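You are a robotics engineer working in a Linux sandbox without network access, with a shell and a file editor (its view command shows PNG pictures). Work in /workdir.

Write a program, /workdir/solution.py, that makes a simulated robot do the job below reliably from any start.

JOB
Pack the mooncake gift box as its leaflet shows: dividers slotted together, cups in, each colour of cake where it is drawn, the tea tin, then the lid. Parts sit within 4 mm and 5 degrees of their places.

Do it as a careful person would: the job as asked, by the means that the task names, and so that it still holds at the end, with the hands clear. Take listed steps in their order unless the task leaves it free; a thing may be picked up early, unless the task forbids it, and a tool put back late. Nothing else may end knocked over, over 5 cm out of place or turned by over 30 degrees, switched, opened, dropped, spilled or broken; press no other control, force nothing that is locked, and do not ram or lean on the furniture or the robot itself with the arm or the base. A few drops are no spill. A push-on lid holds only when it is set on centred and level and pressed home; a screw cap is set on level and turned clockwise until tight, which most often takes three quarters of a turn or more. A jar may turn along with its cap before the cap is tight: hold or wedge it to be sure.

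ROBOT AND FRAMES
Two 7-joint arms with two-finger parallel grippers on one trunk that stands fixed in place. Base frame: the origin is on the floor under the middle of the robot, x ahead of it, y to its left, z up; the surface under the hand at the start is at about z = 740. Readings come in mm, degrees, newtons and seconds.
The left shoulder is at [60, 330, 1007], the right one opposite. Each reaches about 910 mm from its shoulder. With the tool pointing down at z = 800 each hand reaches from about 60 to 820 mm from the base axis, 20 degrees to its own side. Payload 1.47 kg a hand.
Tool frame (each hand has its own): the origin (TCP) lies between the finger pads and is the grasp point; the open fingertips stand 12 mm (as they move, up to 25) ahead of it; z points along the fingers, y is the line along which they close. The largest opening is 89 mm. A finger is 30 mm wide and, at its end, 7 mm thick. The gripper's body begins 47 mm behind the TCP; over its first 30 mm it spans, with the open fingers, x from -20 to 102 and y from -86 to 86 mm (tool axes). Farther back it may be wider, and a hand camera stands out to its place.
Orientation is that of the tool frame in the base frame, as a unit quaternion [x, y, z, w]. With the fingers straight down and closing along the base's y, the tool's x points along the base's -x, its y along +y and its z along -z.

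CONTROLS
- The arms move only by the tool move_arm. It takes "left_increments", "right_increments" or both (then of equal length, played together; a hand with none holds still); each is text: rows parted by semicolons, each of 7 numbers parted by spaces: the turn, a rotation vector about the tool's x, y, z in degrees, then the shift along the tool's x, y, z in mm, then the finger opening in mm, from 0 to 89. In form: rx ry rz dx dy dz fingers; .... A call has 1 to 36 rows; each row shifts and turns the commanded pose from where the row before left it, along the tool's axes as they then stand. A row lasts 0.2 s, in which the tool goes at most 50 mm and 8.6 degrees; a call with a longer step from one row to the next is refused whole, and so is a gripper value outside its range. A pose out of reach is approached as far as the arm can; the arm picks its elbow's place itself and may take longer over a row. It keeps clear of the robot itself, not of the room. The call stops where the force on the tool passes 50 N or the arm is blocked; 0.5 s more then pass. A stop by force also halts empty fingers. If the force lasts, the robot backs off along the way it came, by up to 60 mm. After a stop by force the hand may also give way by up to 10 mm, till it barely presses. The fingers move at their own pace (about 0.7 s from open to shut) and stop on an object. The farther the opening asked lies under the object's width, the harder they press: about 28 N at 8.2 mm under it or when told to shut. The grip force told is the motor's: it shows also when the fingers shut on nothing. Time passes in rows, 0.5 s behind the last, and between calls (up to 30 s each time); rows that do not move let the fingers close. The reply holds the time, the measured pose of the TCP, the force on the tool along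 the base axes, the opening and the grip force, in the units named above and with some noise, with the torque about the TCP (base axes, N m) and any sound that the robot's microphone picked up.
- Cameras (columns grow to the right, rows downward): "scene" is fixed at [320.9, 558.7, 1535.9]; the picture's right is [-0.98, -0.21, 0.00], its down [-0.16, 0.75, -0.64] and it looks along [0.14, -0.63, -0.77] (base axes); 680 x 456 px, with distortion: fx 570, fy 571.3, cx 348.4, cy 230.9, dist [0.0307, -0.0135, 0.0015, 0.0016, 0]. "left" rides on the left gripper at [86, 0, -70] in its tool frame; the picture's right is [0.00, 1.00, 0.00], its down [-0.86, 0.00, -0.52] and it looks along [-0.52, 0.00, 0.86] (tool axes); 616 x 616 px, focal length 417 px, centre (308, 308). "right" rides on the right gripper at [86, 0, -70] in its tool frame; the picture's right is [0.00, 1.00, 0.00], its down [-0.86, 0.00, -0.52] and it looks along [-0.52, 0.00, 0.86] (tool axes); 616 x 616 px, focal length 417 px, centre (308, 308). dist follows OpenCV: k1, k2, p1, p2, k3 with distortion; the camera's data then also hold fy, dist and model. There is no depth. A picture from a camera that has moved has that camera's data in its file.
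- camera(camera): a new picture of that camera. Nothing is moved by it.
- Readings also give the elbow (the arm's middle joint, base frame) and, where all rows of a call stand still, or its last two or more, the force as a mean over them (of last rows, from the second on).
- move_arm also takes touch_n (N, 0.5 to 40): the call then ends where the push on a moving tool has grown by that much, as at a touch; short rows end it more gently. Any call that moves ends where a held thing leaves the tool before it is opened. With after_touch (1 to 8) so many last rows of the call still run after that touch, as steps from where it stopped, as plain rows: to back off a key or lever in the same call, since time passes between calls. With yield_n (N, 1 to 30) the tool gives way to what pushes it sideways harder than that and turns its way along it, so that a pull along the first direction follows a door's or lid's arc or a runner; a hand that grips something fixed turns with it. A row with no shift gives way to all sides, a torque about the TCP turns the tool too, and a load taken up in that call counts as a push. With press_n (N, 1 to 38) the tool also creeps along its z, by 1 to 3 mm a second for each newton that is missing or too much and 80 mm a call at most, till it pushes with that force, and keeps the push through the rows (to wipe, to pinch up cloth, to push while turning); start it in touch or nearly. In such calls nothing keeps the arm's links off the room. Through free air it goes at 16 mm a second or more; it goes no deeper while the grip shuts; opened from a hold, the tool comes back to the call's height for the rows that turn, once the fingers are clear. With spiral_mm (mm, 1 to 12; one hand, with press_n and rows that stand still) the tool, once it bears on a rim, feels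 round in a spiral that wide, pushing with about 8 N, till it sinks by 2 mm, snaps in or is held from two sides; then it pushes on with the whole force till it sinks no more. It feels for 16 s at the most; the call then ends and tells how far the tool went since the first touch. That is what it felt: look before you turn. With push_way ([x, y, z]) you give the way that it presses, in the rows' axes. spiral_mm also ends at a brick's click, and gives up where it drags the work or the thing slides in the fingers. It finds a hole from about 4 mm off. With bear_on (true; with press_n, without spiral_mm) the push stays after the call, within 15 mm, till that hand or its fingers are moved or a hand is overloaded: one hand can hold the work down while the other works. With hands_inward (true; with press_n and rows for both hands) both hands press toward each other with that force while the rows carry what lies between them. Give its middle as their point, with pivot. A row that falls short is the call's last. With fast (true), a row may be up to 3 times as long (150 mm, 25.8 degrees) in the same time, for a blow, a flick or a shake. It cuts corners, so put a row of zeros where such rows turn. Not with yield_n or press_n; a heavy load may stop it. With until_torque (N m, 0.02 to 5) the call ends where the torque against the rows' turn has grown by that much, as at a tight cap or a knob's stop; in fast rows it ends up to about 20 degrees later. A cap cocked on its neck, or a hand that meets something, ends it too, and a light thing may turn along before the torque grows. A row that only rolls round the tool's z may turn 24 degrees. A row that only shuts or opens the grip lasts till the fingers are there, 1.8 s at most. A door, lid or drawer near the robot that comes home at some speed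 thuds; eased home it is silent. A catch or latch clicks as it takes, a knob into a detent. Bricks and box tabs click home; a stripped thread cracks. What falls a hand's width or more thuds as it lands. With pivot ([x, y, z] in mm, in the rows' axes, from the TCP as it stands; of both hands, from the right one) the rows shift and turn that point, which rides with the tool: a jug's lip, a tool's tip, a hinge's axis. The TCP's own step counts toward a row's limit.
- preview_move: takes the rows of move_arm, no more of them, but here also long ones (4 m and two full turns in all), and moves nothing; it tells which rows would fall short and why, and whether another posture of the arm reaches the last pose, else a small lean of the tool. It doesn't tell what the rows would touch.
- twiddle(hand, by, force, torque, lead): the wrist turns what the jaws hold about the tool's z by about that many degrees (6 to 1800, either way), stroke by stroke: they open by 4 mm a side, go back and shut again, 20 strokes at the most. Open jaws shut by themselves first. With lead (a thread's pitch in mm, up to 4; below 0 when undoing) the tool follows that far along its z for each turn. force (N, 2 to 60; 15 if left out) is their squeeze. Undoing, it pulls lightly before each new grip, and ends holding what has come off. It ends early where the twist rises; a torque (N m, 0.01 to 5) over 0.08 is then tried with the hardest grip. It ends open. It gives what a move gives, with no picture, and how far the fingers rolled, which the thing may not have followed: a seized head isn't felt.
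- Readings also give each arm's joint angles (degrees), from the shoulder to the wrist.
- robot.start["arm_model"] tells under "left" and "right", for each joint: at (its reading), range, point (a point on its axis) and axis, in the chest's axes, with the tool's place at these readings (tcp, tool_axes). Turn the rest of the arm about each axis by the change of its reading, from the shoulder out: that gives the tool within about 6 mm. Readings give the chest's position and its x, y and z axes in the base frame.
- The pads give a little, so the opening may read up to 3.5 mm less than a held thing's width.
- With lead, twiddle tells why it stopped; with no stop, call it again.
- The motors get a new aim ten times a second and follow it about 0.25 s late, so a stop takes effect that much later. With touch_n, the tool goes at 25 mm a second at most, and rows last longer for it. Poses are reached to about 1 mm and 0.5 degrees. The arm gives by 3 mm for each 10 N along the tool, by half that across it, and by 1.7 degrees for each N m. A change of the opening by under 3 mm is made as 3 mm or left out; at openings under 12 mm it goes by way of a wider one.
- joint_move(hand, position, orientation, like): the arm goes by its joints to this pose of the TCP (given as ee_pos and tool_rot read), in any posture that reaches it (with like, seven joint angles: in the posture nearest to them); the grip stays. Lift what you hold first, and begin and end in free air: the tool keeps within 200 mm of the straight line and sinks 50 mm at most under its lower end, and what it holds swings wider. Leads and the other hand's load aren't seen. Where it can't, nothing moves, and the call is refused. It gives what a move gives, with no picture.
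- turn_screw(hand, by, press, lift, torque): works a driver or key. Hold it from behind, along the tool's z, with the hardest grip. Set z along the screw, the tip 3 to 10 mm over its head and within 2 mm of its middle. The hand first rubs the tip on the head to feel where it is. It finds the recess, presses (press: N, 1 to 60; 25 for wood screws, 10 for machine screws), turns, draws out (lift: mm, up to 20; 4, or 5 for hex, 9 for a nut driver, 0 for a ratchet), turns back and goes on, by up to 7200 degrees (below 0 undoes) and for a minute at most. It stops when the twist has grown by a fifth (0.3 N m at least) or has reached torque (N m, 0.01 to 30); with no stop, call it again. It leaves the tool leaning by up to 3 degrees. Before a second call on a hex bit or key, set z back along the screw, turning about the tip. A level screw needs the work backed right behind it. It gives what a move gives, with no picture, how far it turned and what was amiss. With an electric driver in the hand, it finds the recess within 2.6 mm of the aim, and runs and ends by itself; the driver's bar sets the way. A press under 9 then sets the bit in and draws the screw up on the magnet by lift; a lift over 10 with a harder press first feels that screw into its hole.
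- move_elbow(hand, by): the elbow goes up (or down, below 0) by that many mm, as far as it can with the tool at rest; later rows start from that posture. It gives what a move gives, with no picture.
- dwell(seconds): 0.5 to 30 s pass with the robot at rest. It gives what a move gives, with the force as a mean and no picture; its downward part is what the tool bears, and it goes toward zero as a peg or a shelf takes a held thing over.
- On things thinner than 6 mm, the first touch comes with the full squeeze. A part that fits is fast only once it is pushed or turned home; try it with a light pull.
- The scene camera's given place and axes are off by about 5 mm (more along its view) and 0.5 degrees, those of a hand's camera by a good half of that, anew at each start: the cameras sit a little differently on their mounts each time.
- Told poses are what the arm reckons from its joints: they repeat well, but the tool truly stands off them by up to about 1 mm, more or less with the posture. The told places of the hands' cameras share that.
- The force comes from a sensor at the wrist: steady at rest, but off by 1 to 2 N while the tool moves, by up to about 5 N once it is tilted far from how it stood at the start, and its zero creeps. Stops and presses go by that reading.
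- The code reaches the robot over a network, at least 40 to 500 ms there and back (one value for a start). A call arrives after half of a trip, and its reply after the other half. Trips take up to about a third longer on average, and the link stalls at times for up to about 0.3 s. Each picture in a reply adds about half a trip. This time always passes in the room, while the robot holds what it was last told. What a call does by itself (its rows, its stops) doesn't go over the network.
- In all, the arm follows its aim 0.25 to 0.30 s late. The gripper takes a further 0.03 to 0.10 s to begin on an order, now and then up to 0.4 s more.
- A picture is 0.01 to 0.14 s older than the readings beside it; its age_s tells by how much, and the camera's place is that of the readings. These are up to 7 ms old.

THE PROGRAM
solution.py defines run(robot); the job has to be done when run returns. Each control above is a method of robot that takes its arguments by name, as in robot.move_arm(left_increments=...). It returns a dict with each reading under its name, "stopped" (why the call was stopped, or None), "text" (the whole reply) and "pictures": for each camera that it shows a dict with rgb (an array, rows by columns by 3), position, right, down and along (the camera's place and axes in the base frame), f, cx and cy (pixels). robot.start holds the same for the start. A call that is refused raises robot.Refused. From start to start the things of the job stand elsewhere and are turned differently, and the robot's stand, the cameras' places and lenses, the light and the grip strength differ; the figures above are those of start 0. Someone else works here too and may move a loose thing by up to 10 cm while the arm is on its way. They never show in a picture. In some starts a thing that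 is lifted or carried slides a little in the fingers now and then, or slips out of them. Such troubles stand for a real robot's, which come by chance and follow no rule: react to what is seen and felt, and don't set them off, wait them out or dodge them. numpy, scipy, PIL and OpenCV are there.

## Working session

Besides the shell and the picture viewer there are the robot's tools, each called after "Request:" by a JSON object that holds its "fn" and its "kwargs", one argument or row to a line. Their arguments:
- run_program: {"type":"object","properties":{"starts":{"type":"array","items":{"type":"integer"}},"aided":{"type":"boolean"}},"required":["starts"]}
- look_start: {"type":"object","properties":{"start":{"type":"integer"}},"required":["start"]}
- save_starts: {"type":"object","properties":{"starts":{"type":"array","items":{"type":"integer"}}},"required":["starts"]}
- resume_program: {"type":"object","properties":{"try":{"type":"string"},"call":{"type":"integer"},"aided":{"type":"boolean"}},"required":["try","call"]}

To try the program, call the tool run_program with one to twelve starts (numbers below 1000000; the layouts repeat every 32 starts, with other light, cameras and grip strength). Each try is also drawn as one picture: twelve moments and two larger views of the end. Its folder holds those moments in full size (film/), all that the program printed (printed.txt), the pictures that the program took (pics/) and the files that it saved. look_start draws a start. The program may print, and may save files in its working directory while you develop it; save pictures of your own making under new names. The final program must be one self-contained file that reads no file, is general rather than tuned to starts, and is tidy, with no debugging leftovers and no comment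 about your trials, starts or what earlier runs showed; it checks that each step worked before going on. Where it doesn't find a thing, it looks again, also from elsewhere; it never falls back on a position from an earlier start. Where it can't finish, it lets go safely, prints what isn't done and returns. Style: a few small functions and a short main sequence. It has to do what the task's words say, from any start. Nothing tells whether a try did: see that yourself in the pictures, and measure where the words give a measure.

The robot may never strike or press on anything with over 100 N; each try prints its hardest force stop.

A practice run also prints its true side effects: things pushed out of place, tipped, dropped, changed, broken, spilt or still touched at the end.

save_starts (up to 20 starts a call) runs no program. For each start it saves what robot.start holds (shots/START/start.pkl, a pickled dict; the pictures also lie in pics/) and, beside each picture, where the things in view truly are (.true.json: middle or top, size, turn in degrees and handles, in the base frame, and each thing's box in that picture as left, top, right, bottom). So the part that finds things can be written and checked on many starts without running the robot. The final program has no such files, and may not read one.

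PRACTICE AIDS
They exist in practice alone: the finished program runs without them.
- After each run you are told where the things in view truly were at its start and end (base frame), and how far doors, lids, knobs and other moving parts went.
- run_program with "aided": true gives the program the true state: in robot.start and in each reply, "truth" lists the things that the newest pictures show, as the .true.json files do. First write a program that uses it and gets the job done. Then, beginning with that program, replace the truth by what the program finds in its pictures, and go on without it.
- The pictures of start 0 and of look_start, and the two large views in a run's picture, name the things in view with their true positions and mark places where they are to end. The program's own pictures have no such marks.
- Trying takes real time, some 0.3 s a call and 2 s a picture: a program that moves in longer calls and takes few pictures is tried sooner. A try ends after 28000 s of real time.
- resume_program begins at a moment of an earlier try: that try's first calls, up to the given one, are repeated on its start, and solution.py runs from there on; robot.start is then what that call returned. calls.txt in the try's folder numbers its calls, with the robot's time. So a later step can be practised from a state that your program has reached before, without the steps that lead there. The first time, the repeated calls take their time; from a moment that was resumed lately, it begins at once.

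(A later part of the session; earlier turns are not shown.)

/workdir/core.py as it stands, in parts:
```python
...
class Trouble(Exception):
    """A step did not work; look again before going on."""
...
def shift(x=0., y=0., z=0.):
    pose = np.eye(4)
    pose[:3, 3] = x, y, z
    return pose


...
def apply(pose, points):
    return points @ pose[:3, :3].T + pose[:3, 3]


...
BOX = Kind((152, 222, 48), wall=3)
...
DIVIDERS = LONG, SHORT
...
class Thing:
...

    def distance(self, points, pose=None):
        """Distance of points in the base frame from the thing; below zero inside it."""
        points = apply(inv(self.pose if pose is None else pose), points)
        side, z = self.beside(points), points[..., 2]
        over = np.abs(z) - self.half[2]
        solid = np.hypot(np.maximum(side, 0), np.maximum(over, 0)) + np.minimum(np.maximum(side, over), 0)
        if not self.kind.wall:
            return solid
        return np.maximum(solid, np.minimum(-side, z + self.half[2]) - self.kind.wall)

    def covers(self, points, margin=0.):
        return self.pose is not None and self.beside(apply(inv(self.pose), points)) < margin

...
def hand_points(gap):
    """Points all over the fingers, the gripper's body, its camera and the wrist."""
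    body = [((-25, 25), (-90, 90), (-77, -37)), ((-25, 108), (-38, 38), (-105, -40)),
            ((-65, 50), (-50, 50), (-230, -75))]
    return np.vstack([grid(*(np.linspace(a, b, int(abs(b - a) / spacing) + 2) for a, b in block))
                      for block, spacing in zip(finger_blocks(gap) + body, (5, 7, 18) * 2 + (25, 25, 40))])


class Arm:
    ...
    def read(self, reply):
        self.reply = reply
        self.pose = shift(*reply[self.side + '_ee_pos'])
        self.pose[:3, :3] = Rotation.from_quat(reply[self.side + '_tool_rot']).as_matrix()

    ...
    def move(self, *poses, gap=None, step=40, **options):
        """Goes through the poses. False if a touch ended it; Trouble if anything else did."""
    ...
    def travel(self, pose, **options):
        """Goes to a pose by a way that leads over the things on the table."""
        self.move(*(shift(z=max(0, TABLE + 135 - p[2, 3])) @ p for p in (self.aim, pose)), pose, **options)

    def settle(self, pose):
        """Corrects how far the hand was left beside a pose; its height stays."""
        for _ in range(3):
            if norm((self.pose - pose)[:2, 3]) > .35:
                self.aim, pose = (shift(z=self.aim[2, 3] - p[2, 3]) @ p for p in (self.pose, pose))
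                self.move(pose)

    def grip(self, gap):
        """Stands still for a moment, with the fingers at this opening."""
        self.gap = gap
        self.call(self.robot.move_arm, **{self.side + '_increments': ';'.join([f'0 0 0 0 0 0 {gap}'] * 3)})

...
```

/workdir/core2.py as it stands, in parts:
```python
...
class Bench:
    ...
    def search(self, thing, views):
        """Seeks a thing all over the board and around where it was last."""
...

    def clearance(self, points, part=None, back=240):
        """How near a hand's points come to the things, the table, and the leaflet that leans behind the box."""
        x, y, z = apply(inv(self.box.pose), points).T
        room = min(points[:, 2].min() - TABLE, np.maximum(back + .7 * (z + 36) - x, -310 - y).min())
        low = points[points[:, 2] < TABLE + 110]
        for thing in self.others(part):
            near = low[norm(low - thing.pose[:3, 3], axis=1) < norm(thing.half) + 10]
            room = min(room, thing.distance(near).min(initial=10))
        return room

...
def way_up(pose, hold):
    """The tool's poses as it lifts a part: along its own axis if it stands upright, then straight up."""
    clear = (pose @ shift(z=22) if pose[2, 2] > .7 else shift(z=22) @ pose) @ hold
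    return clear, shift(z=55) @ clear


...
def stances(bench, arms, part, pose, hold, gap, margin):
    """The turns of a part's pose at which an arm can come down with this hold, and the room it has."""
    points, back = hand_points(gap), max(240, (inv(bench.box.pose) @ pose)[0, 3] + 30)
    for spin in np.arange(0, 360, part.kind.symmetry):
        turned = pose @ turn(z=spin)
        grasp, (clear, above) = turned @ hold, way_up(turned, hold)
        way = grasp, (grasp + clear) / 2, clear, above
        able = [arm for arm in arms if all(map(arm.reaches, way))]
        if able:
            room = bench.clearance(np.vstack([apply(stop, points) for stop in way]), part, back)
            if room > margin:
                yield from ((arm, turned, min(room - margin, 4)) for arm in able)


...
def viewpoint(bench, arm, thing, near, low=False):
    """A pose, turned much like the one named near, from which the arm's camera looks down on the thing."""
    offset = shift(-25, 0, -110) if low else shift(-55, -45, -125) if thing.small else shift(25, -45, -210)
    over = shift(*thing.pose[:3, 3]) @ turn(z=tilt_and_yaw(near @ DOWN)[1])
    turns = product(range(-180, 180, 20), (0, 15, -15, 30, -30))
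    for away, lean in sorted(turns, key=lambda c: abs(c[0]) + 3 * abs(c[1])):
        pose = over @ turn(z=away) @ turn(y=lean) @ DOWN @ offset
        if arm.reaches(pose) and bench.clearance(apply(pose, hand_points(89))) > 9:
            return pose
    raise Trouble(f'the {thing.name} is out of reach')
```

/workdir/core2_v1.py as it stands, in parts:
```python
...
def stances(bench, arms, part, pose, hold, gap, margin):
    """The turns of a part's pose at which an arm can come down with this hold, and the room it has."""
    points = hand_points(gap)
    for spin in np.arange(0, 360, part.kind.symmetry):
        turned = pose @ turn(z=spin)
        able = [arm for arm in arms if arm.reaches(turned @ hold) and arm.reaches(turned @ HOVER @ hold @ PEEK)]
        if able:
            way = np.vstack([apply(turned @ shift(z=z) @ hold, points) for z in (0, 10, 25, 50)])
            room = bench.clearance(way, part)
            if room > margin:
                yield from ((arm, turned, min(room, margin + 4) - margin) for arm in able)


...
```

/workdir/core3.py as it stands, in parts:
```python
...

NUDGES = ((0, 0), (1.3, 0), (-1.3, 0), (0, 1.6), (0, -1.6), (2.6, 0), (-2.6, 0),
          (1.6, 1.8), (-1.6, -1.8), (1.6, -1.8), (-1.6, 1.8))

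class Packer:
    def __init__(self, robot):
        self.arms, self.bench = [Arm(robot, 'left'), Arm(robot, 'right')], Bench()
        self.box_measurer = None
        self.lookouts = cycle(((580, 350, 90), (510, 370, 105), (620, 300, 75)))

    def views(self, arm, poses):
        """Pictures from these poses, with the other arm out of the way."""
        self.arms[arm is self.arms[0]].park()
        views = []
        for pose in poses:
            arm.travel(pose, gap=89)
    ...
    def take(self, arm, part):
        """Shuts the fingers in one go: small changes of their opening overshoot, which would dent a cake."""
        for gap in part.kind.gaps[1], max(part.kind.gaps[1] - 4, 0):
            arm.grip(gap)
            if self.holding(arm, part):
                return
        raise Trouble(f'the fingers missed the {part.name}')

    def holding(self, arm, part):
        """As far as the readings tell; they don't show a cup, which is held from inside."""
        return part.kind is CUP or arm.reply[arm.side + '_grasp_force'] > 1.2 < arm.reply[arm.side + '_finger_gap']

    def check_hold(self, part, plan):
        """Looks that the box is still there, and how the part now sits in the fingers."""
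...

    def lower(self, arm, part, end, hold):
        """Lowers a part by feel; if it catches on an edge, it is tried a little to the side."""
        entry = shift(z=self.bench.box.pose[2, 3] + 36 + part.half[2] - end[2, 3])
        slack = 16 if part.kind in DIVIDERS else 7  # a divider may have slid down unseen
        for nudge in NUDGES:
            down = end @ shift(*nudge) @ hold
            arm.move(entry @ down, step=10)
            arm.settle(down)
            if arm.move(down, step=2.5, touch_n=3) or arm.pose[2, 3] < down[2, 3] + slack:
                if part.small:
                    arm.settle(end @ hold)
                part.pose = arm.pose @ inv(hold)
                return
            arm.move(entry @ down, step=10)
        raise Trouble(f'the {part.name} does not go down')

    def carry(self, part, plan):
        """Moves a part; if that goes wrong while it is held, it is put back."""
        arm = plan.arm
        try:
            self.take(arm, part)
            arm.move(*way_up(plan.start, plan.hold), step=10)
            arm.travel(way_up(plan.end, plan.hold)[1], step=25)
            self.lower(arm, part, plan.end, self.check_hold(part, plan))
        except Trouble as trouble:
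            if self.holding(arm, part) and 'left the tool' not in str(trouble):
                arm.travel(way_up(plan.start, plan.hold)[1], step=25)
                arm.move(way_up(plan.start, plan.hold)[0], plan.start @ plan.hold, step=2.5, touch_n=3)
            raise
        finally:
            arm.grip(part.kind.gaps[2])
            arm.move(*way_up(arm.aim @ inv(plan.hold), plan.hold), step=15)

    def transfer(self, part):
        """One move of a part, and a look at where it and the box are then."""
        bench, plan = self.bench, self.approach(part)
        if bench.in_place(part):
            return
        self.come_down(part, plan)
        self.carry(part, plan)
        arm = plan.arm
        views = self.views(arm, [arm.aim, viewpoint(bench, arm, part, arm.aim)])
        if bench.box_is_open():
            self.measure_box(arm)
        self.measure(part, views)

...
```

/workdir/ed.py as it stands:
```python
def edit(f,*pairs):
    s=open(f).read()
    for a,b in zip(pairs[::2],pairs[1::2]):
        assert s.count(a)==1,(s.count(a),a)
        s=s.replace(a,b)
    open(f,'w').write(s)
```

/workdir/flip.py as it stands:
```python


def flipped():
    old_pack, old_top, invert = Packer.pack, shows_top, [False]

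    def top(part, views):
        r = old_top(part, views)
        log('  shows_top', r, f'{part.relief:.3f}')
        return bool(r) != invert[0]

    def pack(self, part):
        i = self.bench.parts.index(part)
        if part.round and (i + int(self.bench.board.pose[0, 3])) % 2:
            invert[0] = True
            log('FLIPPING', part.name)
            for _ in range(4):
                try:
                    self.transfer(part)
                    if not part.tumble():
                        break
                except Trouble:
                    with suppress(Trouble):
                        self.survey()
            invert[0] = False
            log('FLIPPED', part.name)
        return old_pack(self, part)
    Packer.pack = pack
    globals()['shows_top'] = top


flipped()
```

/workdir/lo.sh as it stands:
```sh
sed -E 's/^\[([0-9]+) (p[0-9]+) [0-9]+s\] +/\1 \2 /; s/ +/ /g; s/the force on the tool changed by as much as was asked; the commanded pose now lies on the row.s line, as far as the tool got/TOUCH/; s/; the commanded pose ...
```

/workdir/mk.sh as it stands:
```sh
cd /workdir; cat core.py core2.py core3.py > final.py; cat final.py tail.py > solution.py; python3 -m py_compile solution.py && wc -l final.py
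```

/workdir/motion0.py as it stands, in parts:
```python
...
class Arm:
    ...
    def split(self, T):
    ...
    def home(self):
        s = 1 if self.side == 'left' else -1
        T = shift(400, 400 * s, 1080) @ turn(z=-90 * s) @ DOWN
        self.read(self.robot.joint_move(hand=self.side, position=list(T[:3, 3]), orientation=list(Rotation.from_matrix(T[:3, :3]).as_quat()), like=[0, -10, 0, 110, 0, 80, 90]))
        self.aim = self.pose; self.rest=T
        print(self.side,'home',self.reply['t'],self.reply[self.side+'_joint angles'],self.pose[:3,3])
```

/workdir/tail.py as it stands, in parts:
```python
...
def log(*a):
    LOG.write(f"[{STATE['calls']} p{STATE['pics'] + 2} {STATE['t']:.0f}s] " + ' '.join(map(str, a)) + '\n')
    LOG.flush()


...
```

```bash
cd /workdir && for r in $(ls runs | awk '$0>="019"'); do [ -f runs/$r/log.txt ] && sh lo.sh $r | awk -v r=$r '/PLAN/{d=($0~/divider/)} d&&/TROUBLE.*(go down|box is not)/&&held{n=1;next} /held/{held=1} n&&/stop:/{print r,$0} /grip/{if(n)print r,$0; n=0; held=0}'; done | cut -c1-130 | head -40; sh lo.sh 022_start59 | grep "track short\|track long\|TROUBLE" | cut -c1-150 | head -24
```

```text
022_start51 137 p29 stop: stopped in row 24 (left hand): TOUCH [428.5, 333.9, 820.7] [-0.2, -0.4, 0.8]
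022_start51 138 p29 grip 15 (1.4s): 14.8 0.1 [428.5 333.9 820.7] [0.2, -0.6, 0.1]
022_start59 137 p29 stop: stopped in row 30 (left hand): TOUCH [549.6, 214.1, 806.4] [-0.7, 0.5, 1.5]
022_start59 138 p29 grip 15 (1.5s): 15.0 0.1 [549.4 214. 806.2] [-0.3, 0.4, 0.3]
022_start59 231 p42 stop: stopped in row 27 (left hand): TOUCH [547.9, 212.6, 815.1] [-0.4, 0.6, 0.5]
022_start59 232 p42 grip 15 (1.5s): 15.0 0.0 [547.9 212.6 815.1] [-0.3, 0.6, 0.2]
022_start59 327 p55 grip 15 (1.6s): 15.0 0.1 [598.1 245.6 797.5] [-0.1, 0.5, 0.5]
022_start59 424 p68 grip 15 (1.6s): 15.0 0.0 [598.5 245.7 798.2] [-0.1, 0.3, 0.3]
022_start59 545 p93 stop: stopped in row 29 (left hand): TOUCH [599.3, 245.4, 809.7] [-0.5, 0.1, 0.2]
022_start59 546 p93 grip 15 (1.6s): 15.0 0.1 [599.4 245.4 809.9] [-0.3, 0.1, 0.3]
022_start59 631 p106 stop: stopped in row 32 (left hand): TOUCH [597.5, 245.1, 799.2] [-0.3, 0.1, 0.3]
022_start59 632 p106 grip 15 (1.5s): 15.0 0.0 [597.5 245.1 799.2] [-0.4, 0.2, 0.2]
022_start59 722 p119 stop: stopped in row 28 (left hand): TOUCH [596.2, 245.1, 809.9] [-0.6, 0.4, 0.5]
022_start59 723 p119 grip 15 (1.5s): 15.0 0.1 [596.2 245. 809.9] [-0.5, 0.2, 0.0]
024_start73 50 p21 grip 15 (1.7s): 14.8 0.0 [470.5 304.7 797.7] [0.5, 0.3, 0.4]
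024_start74 50 p21 grip 15 (1.5s): 15.0 0.0 [498.5 290.9 797.9] [0.3, -0.3, -0.4]
024_start77 50 p21 stop: stopped in row 31 (left hand): TOUCH [538.5, 222.8, 805.9] [0.0, -0.1, 0.7]
024_start77 51 p21 grip 15 (1.7s): 14.8 0.1 [538.4 223. 805.8] [0.2, -0.5, 0.2]
024_start77 228 p62 stop: stopped in row 29 (left hand): TOUCH [497.3, 177.1, 806.2] [0.3, -0.2, 0.3]
024_start77 229 p62 grip 15 (1.8s): 14.8 0.1 [497.3 177.1 806.2] [0.4, -0.2, 0.3]
032_start1004 166 p37 grip 15 (1.6s): 14.8 0.1 [491.3 168.1 797.6] [-0.3, -0.3, -0.1]
032_start1006 134 p29 stop: stopped in row 29 (left hand): TOUCH [522.3, 230.0, 807.8] [0.1, 0.0, 0.0]
032_start1006 135 p29 grip 15 (1.4s): 14.8 0.0 [522.3 230.1 807.9] [0.2, -0.2, -0.2]
035_start21 101 p21 stop: stopped in row 21 (left hand): TOUCH [469.2, 145.4, 829.8] [-0.2, 1.2, 0.3]
035_start21 102 p21 grip 15 (1.4s): 14.8 0.1 [469.3 145.6 830. ] [-0.2, 0.5, -0.8]
41 p20 track long divider True 0.60/0.65/0.35 [511. 277.6 770. ] tilt 0 ERR [-87. 42.6 0. ] truetilt 0 dyaw 0.2
72 p26 track long divider True 0.39/0.28/0.40 [571.2 -13. 774. ] tilt 0 ERR [ -26.8 -248. 4. ] truetilt 0 dyaw 0.3 togoal [ 0.7 -0.5 0. ]
76 p28 track short divider True 0.97/0.98/0.92 [552.6 239.1 770. ] tilt 0 ERR [-0.4 0.1 0. ] truetilt 0 dyaw 0.2
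135 p29 TROUBLE the short divider does not go down
163 p39 track short divider True 0.78/0.73/0.71 [551.2 236.9 770. ] tilt 0 ERR [-0.8 -0.1 0. ] truetilt 0 dyaw -0.2
163 p39 track short divider True 0.71/0.63/0.51 [596.7 223.9 770. ] tilt 0 ERR [ 44.7 -13.1 0. ] truetilt 0 dyaw 0.2
167 p41 track short divider True 0.98/0.98/0.94 [551.7 237.7 770. ] tilt 0 ERR [-0.3 0.7 0. ] truetilt 0 dyaw -0.0
229 p42 TROUBLE the short divider does not go down
257 p52 track short divider False 0.35/0.28/0.33 [556.9 240.6 770. ] tilt 0 ERR [-13.1 7.6 10. ] truetilt 112 dyaw 0.2
257 p52 track short divider True 0.61/0.28/0.41 [594.3 198.9 770. ] tilt 0 ERR [ 24.3 -34.1 10. ] truetilt 112 dyaw 0.1
261 p54 track short divider True 0.89/0.93/0.86 [600.4 269.9 770. ] tilt 0 ERR [30.4 36.9 10. ] truetilt 112 dyaw 0.2
324 p55 TROUBLE the short divider does not go down
352 p65 track short divider True 0.75/0.28/0.70 [600.2 269.1 770. ] tilt 0 ERR [30.2 36.1 10. ] truetilt 112 dyaw 0.2
352 p65 track short divider True 0.65/0.25/0.43 [596.3 223.9 770. ] tilt 0 ERR [26.3 -9.1 10. ] truetilt 112 dyaw 0.2
356 p67 track short divider True 0.88/0.97/0.83 [600.2 270.3 770. ] tilt 0 ERR [30.2 37.3 10. ] truetilt 112 dyaw 0.2
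421 p68 TROUBLE the short divider does not go down
449 p78 track short divider True 0.67/0.61/0.65 [600.5 269.7 770. ] tilt 0 ERR [30.5 36.7 10. ] truetilt 112 dyaw 0.4
449 p78 track short divider True 0.58/0.48/0.36 [598.7 249.6 770. ] tilt 0 ERR [28.7 16.6 10. ] truetilt 112 dyaw 0.1
453 p80 track short divider True 0.87/0.92/0.85 [600.4 270.6 770. ] tilt 0 ERR [30.4 37.6 10. ] truetilt 112 dyaw 0.5
457 p80 TROUBLE stopped in row 6 (left hand): the held thing left the tool 
482 p90 track short divider True 0.77/0.23/0.64 [600.3 258. 770. ] tilt 0 ERR [30.3 25. 10. ] truetilt 112 dyaw 0.2
482 p90 track short divider True 0.66/0.06/0.43 [599.4 248.1 770. ] tilt 0 ERR [29.4 15.1 10. ] truetilt 112 dyaw -0.1
486 p92 track short divider True 0.91/0.97/0.86 [600.8 269.7 770. ] tilt 0 ERR [30.8 36.7 10. ] truetilt 112 dyaw 0.3
543 p93 TROUBLE the short divider does not go down
```

```bash
cd /workdir && cat > k13.py <<'E'
from ed import edit
edit('core.py',
'''    def distance(self, points, pose=None):
        """Distance of points in the base frame from the thing; below zero inside it."""
        points = apply(inv(self.pose if pose is None else pose), points)
''','''    def distance(self, points, hollow=True):
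        """Distance of points in the base frame from the thing; below zero inside it."""
        points = apply(inv(self.pose), points)
''',
"        if not self.kind.wall:\n","        if not (hollow and self.kind.wall):\n")
edit('core2.py',
'''    def clearance(self, points, part=None, back=240):
        """How near a hand's points come to the things, the table, and the leaflet that leans behind the box."""
        x, y, z = apply(inv(self.box.pose), points).T
''','''    def clearance(self, points, place, part=None):
        """How near a hand that works at a place comes to the things, the table, and the leaflet behind the box."""
        x, y, z = apply(inv(self.box.pose), points).T
        back = max(240, apply(inv(self.box.pose), place)[0] + 30)
''',
"thing.distance(near).min(initial=10)","thing.distance(near, hollow=thing.covers(place)).min(initial=10)",
"    points, back = hand_points(gap), max(240, (inv(bench.box.pose) @ pose)[0, 3] + 30)\n","    points = hand_points(gap)\n",
"for stop in way]), part, back)","for stop in way]), pose[:3, 3], part)",
"bench.clearance(apply(pose, hand_points(89)))","bench.clearance(apply(pose, hand_points(89)), over[:3, 3])")
s=open('core3.py').read()
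a=s.index('    def lower('); b=s.index('    def transfer(')
s=s[:a]+'''    def lower(self, arm, part, end, hold):
        """Lowers a part by feel; if it catches on an edge, it is tried a little to the side.

        A divider is nudged lengthwise on the box's rim and crosswise on its guides; once in them, it slides home.
        """
        divider, rim = part.kind in DIVIDERS, (self.bench.box.pose - end)[2, 3] + BOX.size[2] / 2 + part.half[2]
        height, offset, nudges = rim + 4, [0, 0], (cycle(NUDGES), cycle(NUDGES))
        for attempt in range(9):
            down = end @ shift(*offset) @ hold
            arm.move(shift(z=height + 8) @ down, step=10)
            arm.settle(down)
            arm.move(down, step=2.5, touch_n=3)
            height = (arm.pose - down)[2, 3]
            if height < (20 if divider else 7):
                if part.small:
                    arm.settle(end @ hold)
                part.pose = arm.pose @ inv(hold)
                return
            arm.move(shift(z=height + 8) @ down)
            axis = int(height < rim - 7) if divider else attempt % 2
            offset[axis] = next(nudges[axis])
        raise Trouble(f'the {part.name} does not go down')

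    def put_back(self, part, plan):
        """A divider that has turned in the fingers is pushed till it stands level in its rack."""
        arm, (clear, above) = plan.arm, way_up(plan.start, plan.hold)
        arm.travel(above, step=25)
        arm.settle(above)
        arm.move(clear, plan.start @ plan.hold, step=2.5, touch_n=14 if part.kind in DIVIDERS else 3)

    def carry(self, part, plan):
        """Moves a part; if that goes wrong while it is held, it is put back."""
        arm = plan.arm
        try:
            self.take(arm, part)
            arm.move(*way_up(plan.start, plan.hold), step=10)
            arm.travel(way_up(plan.end, plan.hold)[1], step=25)
            self.lower(arm, part, plan.end, self.check_hold(part, plan))
        except Trouble as trouble:
            if self.holding(arm, part) and 'left the tool' not in str(trouble):
                self.put_back(part, plan)
            raise
        finally:
            arm.grip(part.kind.gaps[2])
            arm.move(*way_up(arm.aim @ inv(plan.hold), plan.hold), step=15)

'''+s[b:]
a=s.index('NUDGES = '); b=s.index('\n\n\nclass Packer')
s=s[:a]+'NUDGES = 1.2, -1.2, 0, 2.4, -2.4'+s[b:]
open('core3.py','w').write(s)
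E
python3 k13.py; cat > divt.py <<'E'


def shaken():
    old_lower, old_pack, count = Packer.lower, Packer.pack, {}

    def lower(self, arm, part, end, hold):
        i = self.bench.parts.index(part)
        count[i] = count.get(i, 0) + 1
        rng = np.random.default_rng(int(self.bench.board.pose[0, 3]) * 100 + 10 * i + count[i])
        off = [(6 * rng.choice([-1, 1]), 0), rng.uniform(-2.2, 2.2, 2), (0, 0)][min(count[i] - 1 + (i == 2), 2)]
        log('SHAKE', np.array(off))
        return old_lower(self, arm, part, end @ shift(*off), hold)
    Packer.lower = lower
    Packer.pack = lambda self, part: part.kind in DIVIDERS and old_pack(self, part)
    globals()['print'] = lambda *a: None


shaken()
E
sh mk.sh && cat divt.py >> solution.py && python3 -m py_compile solution.py
```

```text
872 final.py
```

Request:
{"fn": "run_program", "kwargs": {
  "starts": [21,1006,1004,71,69,51],
  "aided": true
}}

```text
start 21: the program ran to its end; ended at 575 s after 349 calls; force stops 0; side effects: none; picture: runs/037_start21/film.png
truly, at the start (base frame, mm): long divider middle [471.0, 165.0, 770.0], turned -94.0 degrees; short divider middle [381.0, 172.0, 770.0], turned -94.0 degrees; short divider middle [426.0, 169.0, 770.0], turned -94.0 degrees; cake cup middle [625.0, -47.0, 761.0], turned 152.0 degrees; mooncake middle [469.0, -418.0, 767.0], turned 33.0 degrees; cake cup middle [614.0, -139.0, 761.0], turned 141.0 degrees; mooncake middle [332.0, -236.0, 767.0], turned 175.0 degrees; cake cup middle [624.0, -228.0, 761.0], turned 177.0 degrees; mooncake middle [341.0, -414.0, 767.0], turned 65.0 degrees; cake cup middle [563.0, -381.0, 761.0], turned 161.0 degrees; mooncake middle [471.0, -241.0, 767.0], turned 104.0 degrees; cake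 cup middle [647.0, -435.0, 761.0], turned 55.0 degrees; mooncake middle [316.0, -142.0, 763.0], turned -165.0 degrees; tea tin middle [407.0, -332.0, 772.0], turned -122.0 degrees; mooncake box lid middle [595.0, 141.0, 774.0], turned -94.0 degrees; mooncake box middle [448.0, -84.0, 776.0], turned -94.0 degrees
truly, at the end (base frame, mm): long divider middle [446.0, -84.0, 774.0], turned -94.0 degrees; short divider middle [448.0, -47.0, 774.0], turned 176.0 degrees; short divider middle [444.0, -120.0, 774.0], turned 176.0 degrees; cake cup middle [625.0, -47.0, 761.0], turned 152.0 degrees; mooncake middle [469.0, -418.0, 767.0], turned 33.0 degrees; cake cup middle [614.0, -139.0, 761.0], turned 141.0 degrees; mooncake middle [332.0, -236.0, 767.0], turned 175.0 degrees; cake cup middle [624.0, -228.0, 761.0], turned 177.0 degrees; mooncake middle [341.0, -414.0, 767.0], turned 65.0 degrees; cake cup middle [563.0, -381.0, 761.0], turned 161.0 degrees; mooncake middle [471.0, -241.0, 767.0], turned 104.0 degrees; cake cup middle [647.0, -435.0, 761.0], turned 55.0 degrees; mooncake middle [316.0, -142.0, 763.0], turned -165.0 degrees; tea tin middle [407.0, -332.0, 772.0], turned -122.0 degrees; mooncake box lid middle [595.0, 141.0, 774.0], turned -94.0 degrees; staff t-shirt middle [708.0, 431.0, 784.0], its own corners (two of the hem, then the upper outer ends) [[613.0, 429.0, 744.0], [720.0, 449.0, 742.0], [618.0, 308.0, 752.0], [643.0, 496.0, 741.0]], the middle of its top edge [816.0, 391.0, 745.0], 12% lying open

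start 1006: the program ran to its end; ended at 531 s after 324 calls; force stops 0; side effects: none; picture: runs/037_start1006/film.png
truly, at the start (base frame, mm): long divider middle [570.0, 250.0, 770.0], turned -96.0 degrees; short divider middle [480.0, 260.0, 770.0], turned -96.0 degrees; short divider middle [525.0, 255.0, 770.0], turned -96.0 degrees; cake cup middle [691.0, 30.0, 761.0], turned -96.0 degrees; mooncake middle [569.0, -359.0, 767.0], turned 109.0 degrees; cake cup middle [707.0, -61.0, 761.0], turned -154.0 degrees; mooncake middle [485.0, -377.0, 763.0], turned 5.0 degrees; cake cup middle [670.0, -149.0, 761.0], turned -96.0 degrees; mooncake middle [582.0, -278.0, 767.0], turned 148.0 degrees; cake cup middle [729.0, -347.0, 760.0], turned 70.0 degrees; mooncake middle [419.0, -355.0, 767.0], turned -15.0 degrees; cake cup middle [686.0, -245.0, 761.0], turned -158.0 degrees; mooncake middle [543.0, -164.0, 767.0], turned -16.0 degrees; tea tin middle [449.0, -234.0, 772.0], turned -96.0 degrees; mooncake box lid middle [692.0, 221.0, 774.0], turned -96.0 degrees; mooncake box middle [536.0, 2.0, 776.0], turned -96.0 degrees
truly, at the end (base frame, mm): long divider middle [535.0, 1.0, 774.0], turned -96.0 degrees; short divider middle [540.0, 37.0, 774.0], turned 174.0 degrees; short divider middle [531.0, -35.0, 774.0], turned 174.0 degrees; cake cup middle [691.0, 30.0, 761.0], turned -96.0 degrees; mooncake middle [569.0, -359.0, 767.0], turned 109.0 degrees; cake cup middle [707.0, -61.0, 761.0], turned -154.0 degrees; mooncake middle [485.0, -377.0, 763.0], turned 5.0 degrees; cake cup middle [670.0, -149.0, 761.0], turned -96.0 degrees; mooncake middle [582.0, -278.0, 767.0], turned 148.0 degrees; mooncake middle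 [419.0, -355.0, 767.0], turned -15.0 degrees; cake cup middle [686.0, -245.0, 761.0], turned -158.0 degrees; mooncake middle [543.0, -164.0, 767.0], turned -16.0 degrees; tea tin middle [449.0, -234.0, 772.0], turned -96.0 degrees; mooncake box lid middle [692.0, 221.0, 774.0], turned -96.0 degrees

start 1004: the program ran to its end; ended at 555 s after 294 calls; force stops 0; side effects: none; picture: runs/037_start1004/film.png
truly, at the start (base frame, mm): long divider middle [535.0, 194.0, 770.0], turned -87.0 degrees; short divider middle [445.0, 190.0, 770.0], turned -87.0 degrees; short divider middle [490.0, 192.0, 770.0], turned -87.0 degrees; cake cup middle [681.0, 18.0, 761.0], turned 57.0 degrees; mooncake middle [616.0, -407.0, 767.0], turned 129.0 degrees; cake cup middle [694.0, -93.0, 761.0], turned -87.0 degrees; mooncake middle [508.0, -217.0, 767.0], turned 11.0 degrees; cake cup middle [699.0, -183.0, 761.0], turned -87.0 degrees; mooncake middle [579.0, -299.0, 767.0], turned -47.0 degrees; cake cup middle [671.0, -266.0, 761.0], turned -2.0 degrees; mooncake middle [454.0, -418.0, 767.0], turned 65.0 degrees; cake cup middle [778.0, -361.0, 761.0], turned 55.0 degrees; mooncake middle [575.0, -219.0, 767.0], turned -7.0 degrees; tea tin middle [494.0, -303.0, 772.0], turned -87.0 degrees; mooncake box lid middle [661.0, 185.0, 774.0], turned -87.0 degrees; mooncake box middle [542.0, -56.0, 776.0], turned -87.0 degrees
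truly, at the end (base frame, mm): long divider middle [542.0, -57.0, 774.0], turned -87.0 degrees; short divider middle [540.0, -20.0, 774.0], turned -177.0 degrees; short divider middle [545.0, -93.0, 774.0], turned -177.0 degrees; cake cup middle [681.0, 18.0, 761.0], turned 57.0 degrees; mooncake middle [616.0, -407.0, 767.0], turned 129.0 degrees; cake cup middle [694.0, -93.0, 761.0], turned -87.0 degrees; mooncake middle [508.0, -217.0, 767.0], turned 11.0 degrees; cake cup middle [699.0, -183.0, 761.0], turned -87.0 degrees; mooncake middle [579.0, -299.0, 767.0], turned -47.0 degrees; cake cup middle [671.0, -266.0, 761.0], turned -2.0 degrees; mooncake middle [454.0, -418.0, 767.0], turned 65.0 degrees; cake cup middle [778.0, -361.0, 761.0], turned 55.0 degrees; mooncake middle [575.0, -219.0, 767.0], turned -7.0 degrees; tea tin middle [494.0, -303.0, 772.0], turned -87.0 degrees; mooncake box lid middle [661.0, 185.0, 774.0], turned -87.0 degrees

start 71: the program ran to its end; ended at 652 s after 399 calls; force stops 0; side effects: none; picture: runs/037_start71/film.png
truly, at the start (base frame, mm): long divider middle [506.0, 254.0, 770.0], turned -85.0 degrees; short divider middle [417.0, 246.0, 770.0], turned -85.0 degrees; short divider middle [461.0, 250.0, 770.0], turned -85.0 degrees; cake cup middle [667.0, 61.0, 761.0], turned -85.0 degrees; mooncake middle [614.0, -319.0, 767.0], turned 180.0 degrees; cake cup middle [675.0, -29.0, 761.0], turned -85.0 degrees; mooncake middle [411.0, -178.0, 764.0], turned 8.0 degrees; cake cup middle [682.0, -118.0, 761.0], turned -85.0 degrees; mooncake middle [777.0, -242.0, 764.0], turned -15.0 degrees; cake cup middle [666.0, -200.0, 761.0], turned 125.0 degrees; mooncake middle [481.0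, -370.0, 767.0], turned 157.0 degrees; cake cup middle [745.0, -332.0, 761.0], turned -132.0 degrees; mooncake middle [563.0, -213.0, 767.0], turned -41.0 degrees; tea tin middle [481.0, -245.0, 772.0], turned -85.0 degrees; mooncake box lid middle [632.0, 249.0, 774.0], turned -85.0 degrees; mooncake box middle [522.0, 4.0, 776.0], turned -85.0 degrees
truly, at the end (base frame, mm): long divider middle [521.0, 6.0, 774.0], turned -85.0 degrees; short divider middle [518.0, 42.0, 774.0], turned -175.0 degrees; short divider middle [524.0, -31.0, 774.0], turned -175.0 degrees; cake cup middle [667.0, 61.0, 761.0], turned -85.0 degrees; mooncake middle [614.0, -319.0, 767.0], turned 180.0 degrees; cake cup middle [675.0, -29.0, 761.0], turned -85.0 degrees; mooncake middle [411.0, -178.0, 764.0], turned 8.0 degrees; cake cup middle [682.0, -118.0, 761.0], turned -85.0 degrees; mooncake middle [777.0, -242.0, 764.0], turned -15.0 degrees; cake cup middle [666.0, -200.0, 761.0], turned 125.0 degrees; mooncake middle [481.0, -370.0, 767.0], turned 157.0 degrees; cake cup middle [745.0, -332.0, 761.0], turned -132.0 degrees; mooncake middle [563.0, -213.0, 767.0], turned -41.0 degrees; tea tin middle [481.0, -245.0, 772.0], turned -85.0 degrees; mooncake box lid middle [632.0, 249.0, 774.0], turned -85.0 degrees; staff t-shirt middle [700.0, 553.0, 784.0], its own corners (two of the hem, then the upper outer ends) [[606.0, 536.0, 744.0], [709.0, 573.0, 742.0], [630.0, 417.0, 752.0], [626.0, 607.0, 741.0]], the middle of its top edge [813.0, 529.0, 745.0], 12% lying open

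start 69: the program ran to its end; ended at 642 s after 388 calls; force stops 0; side effects: none; picture: runs/037_start69/film.png
truly, at the start (base frame, mm): long divider middle [534.0, 270.0, 770.0], turned -85.0 degrees; short divider middle [444.0, 262.0, 770.0], turned -85.0 degrees; short divider middle [489.0, 266.0, 770.0], turned -85.0 degrees; cake cup middle [695.0, 77.0, 761.0], turned -85.0 degrees; mooncake middle [645.0, -342.0, 767.0], turned -110.0 degrees; cake cup middle [685.0, -8.0, 761.0], turned 105.0 degrees; mooncake middle [486.0, -154.0, 767.0], turned -72.0 degrees; cake cup middle [728.0, -104.0, 761.0], turned 40.0 degrees; mooncake middle [625.0, -216.0, 767.0], turned 33.0 degrees; cake cup middle [711.0, -256.0, 761.0], turned -172.0 degrees; mooncake middle [519.0, -364.0, 764.0], turned -57.0 degrees; cake cup middle [803.0, -311.0, 761.0], turned -138.0 degrees; mooncake middle [617.0, -135.0, 767.0], turned -115.0 degrees; tea tin middle [508.0, -229.0, 772.0], turned -85.0 degrees; mooncake box lid middle [660.0, 264.0, 774.0], turned -85.0 degrees; mooncake box middle [549.0, 20.0, 776.0], turned -85.0 degrees
truly, at the end (base frame, mm): long divider middle [545.0, 23.0, 774.0], turned -86.0 degrees; short divider middle [542.0, 59.0, 774.0], turned -175.0 degrees; short divider middle [548.0, -13.0, 774.0], turned -176.0 degrees; cake cup middle [695.0, 77.0, 761.0], turned -85.0 degrees; mooncake middle [645.0, -342.0, 767.0], turned -110.0 degrees; cake cup middle [685.0, -8.0, 761.0], turned 105.0 degrees; mooncake middle [486.0, -154.0, 767.0], turned -72.0 degrees; cake cup middle [728.0, -104.0, 761.0], turned 40.0 degrees; mooncake middle [625.0, -216.0, 767.0], turned 33.0 degrees; cake cup middle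 [711.0, -256.0, 761.0], turned -172.0 degrees; mooncake middle [519.0, -365.0, 764.0], turned -57.0 degrees; cake cup middle [804.0, -311.0, 760.0], turned -138.0 degrees; mooncake middle [617.0, -135.0, 767.0], turned -115.0 degrees; tea tin middle [508.0, -229.0, 772.0], turned -85.0 degrees; mooncake box lid middle [660.0, 264.0, 774.0], turned -85.0 degrees

start 51: the program ran to its end; ended at 511 s after 296 calls; force stops 0; side effects: none; picture: runs/037_start51/film.png
truly, at the start (base frame, mm): long divider middle [516.0, 365.0, 770.0], turned -85.0 degrees; short divider middle [426.0, 357.0, 770.0], turned -85.0 degrees; short divider middle [471.0, 361.0, 770.0], turned -85.0 degrees; cake cup middle [678.0, 173.0, 761.0], turned -85.0 degrees; mooncake middle [585.0, -206.0, 767.0], turned -85.0 degrees; cake cup middle [686.0, 84.0, 761.0], turned -85.0 degrees; mooncake middle [527.0, -49.0, 767.0], turned -50.0 degrees; cake cup middle [785.0, -210.0, 761.0], turned 100.0 degrees; mooncake middle [610.0, -128.0, 767.0], turned -70.0 degrees; cake cup middle [720.0, -80.0, 761.0], turned 87.0 degrees; mooncake middle [509.0, -242.0, 767.0], turned 159.0 degrees; cake cup middle [709.0, -185.0, 761.0], turned -85.0 degrees; mooncake middle [670.0, -1.0, 767.0], turned -33.0 degrees; tea tin middle [534.0, -130.0, 772.0], turned 9.0 degrees; mooncake box lid middle [642.0, 361.0, 774.0], turned -85.0 degrees; mooncake box middle [532.0, 116.0, 776.0], turned -85.0 degrees
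truly, at the end (base frame, mm): long divider middle [532.0, 117.0, 774.0], turned -84.0 degrees; short divider middle [536.0, 81.0, 774.0], turned -174.0 degrees; short divider middle [528.0, 153.0, 774.0], turned -173.0 degrees; cake cup middle [678.0, 173.0, 761.0], turned -85.0 degrees; mooncake middle [585.0, -206.0, 767.0], turned -85.0 degrees; cake cup middle [686.0, 84.0, 761.0], turned -85.0 degrees; mooncake middle [527.0, -49.0, 767.0], turned -50.0 degrees; cake cup middle [785.0, -210.0, 761.0], turned 100.0 degrees; mooncake middle [610.0, -128.0, 767.0], turned -70.0 degrees; cake cup middle [720.0, -80.0, 761.0], turned 87.0 degrees; mooncake middle [509.0, -242.0, 767.0], turned 159.0 degrees; cake cup middle [709.0, -185.0, 761.0], turned -85.0 degrees; mooncake middle [670.0, -1.0, 767.0], turned -33.0 degrees; tea tin middle [534.0, -130.0, 772.0], turned 9.0 degrees; mooncake box lid middle [642.0, 361.0, 774.0], turned -85.0 degrees; mooncake box middle [532.0, 117.0, 776.0], turned -84.0 degrees
```

```bash
cd /workdir && cat > k14.py <<'E'
import glob,re,sys
for f in sorted(glob.glob(f'runs/{sys.argv[1]}/log.txt')):
    print('\n'+f[5:-8],end=''); on=False
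    for l in open(f):
        if 'PLAN' in l: on='divider' in l; on and print('\n  '+l.split()[4],end=' ')
        if not on: continue
        if 'SHAKE' in l: print(l.split('SHAKE')[1].strip(),end=' ')
        if 'held' in l and 'truetilt' in l: print('tilt',re.search(r'truetilt (\d+)',l)[1],end=' ')
        if 'stop:' in l: print(round(float(re.search(r'\[[-\d.]+, [-\d.]+, ([\d.]+)\]',l)[1])-802),end=' ')
        if 'TROUBLE' in l: print('T:'+l.strip()[-22:],end=' ')
        if 'PACKED' in l: print('OK',end=' ')
E
python3 k14.py '037*'
```

```text
037_start1004
  long tilt 0 [6 0] 42 41 41 40 40 39 39 39 39 T:vider does not go down 
  long tilt 0 [-0.8 -1.8] 42 28 OK 
  short tilt 0 [-6  0] 43 42 42 42 42 42 42 42 42 T:vider does not go down 
  short tilt 0 [-1.4  0.1] 43 OK 
  short tilt 1 [-0.1  0.2] OK 
037_start1006
  long tilt 0 [-6  0] 40 40 38 38 38 38 37 37 37 T:vider does not go down 
  long tilt 0 [-1.2 -1.3] 43 28 OK 
  short tilt 4 [6 0] 51 52 51 51 50 49 49 49 49 T:vider does not go down 
  short tilt 0 [1.7 0.8] 42 42 42 41 41 OK 
  short tilt 0 [-1.  -1.8] 28 OK 
037_start21
  long tilt 1 [-6  0] 43 42 42 42 41 41 40 40 38 T:vider does not go down 
  long tilt 0 [-1.   1.5] OK 
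  short tilt 0 [-6  0] 43 43 43 42 42 42 42 42 41 T:vider does not go down 
  short tilt 0 [-1.7 -1.9] 43 30 28 31 28 0 OK 
  short 45 T:s now the measured one 
  short tilt 0 [-0.2  0.8] OK 
037_start51
  long tilt 0 [-6  0] 42 40 40 39 39 38 38 38 37 T:vider does not go down 
  long tilt 0 [ 0.4 -0.7] 28 OK 
  short tilt 1 [6 0] 41 41 41 40 39 39 39 38 38 T:vider does not go down 
  short tilt 0 [-1.5 -0.9] 40 27 0 OK 
  short tilt 0 [0.9 0.2] OK 
037_start69
  long tilt 1 [-6  0] 42 42 40 41 40 39 39 39 38 T:vider does not go down 
  long tilt 0 [1.2 1.9] 42 44 -1 OK 
  short tilt 0 [6 0] 42 42 41 42 41 41 40 40 41 T:vider does not go down 
  short tilt 0 [-2.   1.5] 42 OK 
  short tilt 2 [-1.3 -1.9] 41 41 41 40 26 26 26 26 26 T:vider does not go down 
  short tilt 0 [0 0] OK 
037_start71
  long tilt 0 [6 0] 42 40 41 39 41 38 38 39 37 T:vider does not go down 
  long tilt 0 [-1.1  1.3] 42 31 30 OK 
  short tilt 3 [6 0] 50 50 50 49 49 48 48 48 47 T:vider does not go down 
  short tilt 3 [-1.2  1.9] 42 5 OK 
  short tilt 0 [-1.7  1.2] 42 42 42 42 41 42 41 41 41 T:vider does not go down 
  short tilt 2 [0 0] 42 3 OK 
```

```bash
cd /workdir && python3 -c "
from ed import edit
edit('core3.py','NUDGES = 1.2, -1.2, 0, 2.4, -2.4','NUDGES = 1.2, -1.2, 0, 2.4, -2.4, 3.6, -3.6')" && sh mk.sh && cat flip.py >> solution.py && python3 -m py_compile solution.py
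```

```text
872 final.py
```

Request:
{"fn": "run_program", "kwargs": {
  "starts": [7,21,26],
  "aided": true
}}

```text
start 7: the program ran to its end; ended at 1924 s after 1044 calls; force stops 0; side effects: none; picture: runs/038_start7/film.png
truly, at the start (base frame, mm): long divider middle [506.0, 254.0, 770.0], turned -85.0 degrees; short divider middle [417.0, 246.0, 770.0], turned -85.0 degrees; short divider middle [461.0, 250.0, 770.0], turned -85.0 degrees; cake cup middle [667.0, 61.0, 761.0], turned -85.0 degrees; mooncake middle [614.0, -319.0, 767.0], turned 180.0 degrees; cake cup middle [675.0, -29.0, 761.0], turned -85.0 degrees; mooncake middle [411.0, -178.0, 764.0], turned 8.0 degrees; cake cup middle [682.0, -118.0, 761.0], turned -85.0 degrees; mooncake middle [777.0, -242.0, 764.0], turned -15.0 degrees; cake cup middle [666.0, -200.0, 761.0], turned 125.0 degrees; mooncake middle [481.0, -370.0, 767.0], turned 157.0 degrees; cake cup middle [745.0, -332.0, 761.0], turned -132.0 degrees; mooncake middle [563.0, -213.0, 767.0], turned -41.0 degrees; tea tin middle [481.0, -245.0, 772.0], turned -85.0 degrees; mooncake box lid middle [632.0, 249.0, 774.0], turned -85.0 degrees; mooncake box middle [522.0, 4.0, 776.0], turned -85.0 degrees
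truly, at the end (base frame, mm): mooncake box lid middle [521.0, 5.0, 806.0], turned -85.0 degrees; staff t-shirt middle [700.0, 553.0, 784.0], its own corners (two of the hem, then the upper outer ends) [[606.0, 536.0, 744.0], [709.0, 573.0, 742.0], [630.0, 417.0, 752.0], [626.0, 607.0, 741.0]], the middle of its top edge [813.0, 529.0, 745.0], 12% lying open
pink cake: the pink cake is not where it was thought to be
tea tin: the tea tin is not where it was thought to be

start 21: the program ran to its end; ended at 2235 s after 1222 calls; force stops 0; side effects: none; picture: runs/038_start21/film.png
truly, at the start (base frame, mm): long divider middle [471.0, 165.0, 770.0], turned -94.0 degrees; short divider middle [381.0, 172.0, 770.0], turned -94.0 degrees; short divider middle [426.0, 169.0, 770.0], turned -94.0 degrees; cake cup middle [625.0, -47.0, 761.0], turned 152.0 degrees; mooncake middle [469.0, -418.0, 767.0], turned 33.0 degrees; cake cup middle [614.0, -139.0, 761.0], turned 141.0 degrees; mooncake middle [332.0, -236.0, 767.0], turned 175.0 degrees; cake cup middle [624.0, -228.0, 761.0], turned 177.0 degrees; mooncake middle [341.0, -414.0, 767.0], turned 65.0 degrees; cake cup middle [563.0, -381.0, 761.0], turned 161.0 degrees; mooncake middle [471.0, -241.0, 767.0], turned 104.0 degrees; cake cup middle [647.0, -435.0, 761.0], turned 55.0 degrees; mooncake middle [316.0, -142.0, 763.0], turned -165.0 degrees; tea tin middle [407.0, -332.0, 772.0], turned -122.0 degrees; mooncake box lid middle [595.0, 141.0, 774.0], turned -94.0 degrees; mooncake box middle [448.0, -84.0, 776.0], turned -94.0 degrees
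truly, at the end (base frame, mm): mooncake box lid middle [447.0, -83.0, 806.0], turned -95.0 degrees; staff t-shirt middle [708.0, 431.0, 784.0], its own corners (two of the hem, then the upper outer ends) [[613.0, 429.0, 744.0], [720.0, 449.0, 742.0], [618.0, 308.0, 752.0], [643.0, 496.0, 741.0]], the middle of its top edge [816.0, 391.0, 745.0], 12% lying open; mooncake box middle [447.0, -83.0, 776.0], turned -94.0 degrees
short divider: stopped in row 9 (left hand): the held thing left the tool; the commanded pose is now the measured one
yellow cake: no hand can get at the yellow cake
yellow cake: no hand can get at the yellow cake
yellow cake: no hand can get at the yellow cake
yellow cake: no hand can get at the yellow cake

start 26: the program ran to its end; ended at 2298 s after 1259 calls; force stops 0; side effects: none; picture: runs/038_start26/film.png
truly, at the start (base frame, mm): long divider middle [513.0, 148.0, 770.0], turned -95.0 degrees; short divider middle [423.0, 155.0, 770.0], turned -95.0 degrees; short divider middle [468.0, 152.0, 770.0], turned -95.0 degrees; cake cup middle [644.0, -42.0, 761.0], turned -173.0 degrees; mooncake middle [449.0, -450.0, 767.0], turned 124.0 degrees; cake cup middle [634.0, -157.0, 761.0], turned -95.0 degrees; mooncake middle [406.0, -258.0, 767.0], turned 140.0 degrees; cake cup middle [625.0, -338.0, 761.0], turned 127.0 degrees; mooncake middle [493.0, -347.0, 767.0], turned -55.0 degrees; cake cup middle [670.0, -479.0, 761.0], turned -62.0 degrees; mooncake middle [358.0, -477.0, 762.0], turned 11.0 degrees; cake cup middle [566.0, -456.0, 761.0], turned -128.0 degrees; mooncake middle [540.0, -271.0, 767.0], turned -103.0 degrees; tea tin middle [409.0, -340.0, 772.0], turned -95.0 degrees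; mooncake box lid middle [636.0, 124.0, 774.0], turned -95.0 degrees; mooncake box middle [488.0, -100.0, 776.0], turned -95.0 degrees
truly, at the end (base frame, mm): mooncake box lid middle [489.0, -101.0, 806.0], turned -94.0 degrees; mooncake box middle [488.0, -100.0, 776.0], turned -94.0 degrees
pink cake: the pink cake is not where it was thought to be
pink cake: the pink cake is not where it was thought to be
tea tin: the tea tin is not where it was thought to be
lid: stopped in row 4 (left hand): the held thing left the tool; the commanded pose is now the measured one
```

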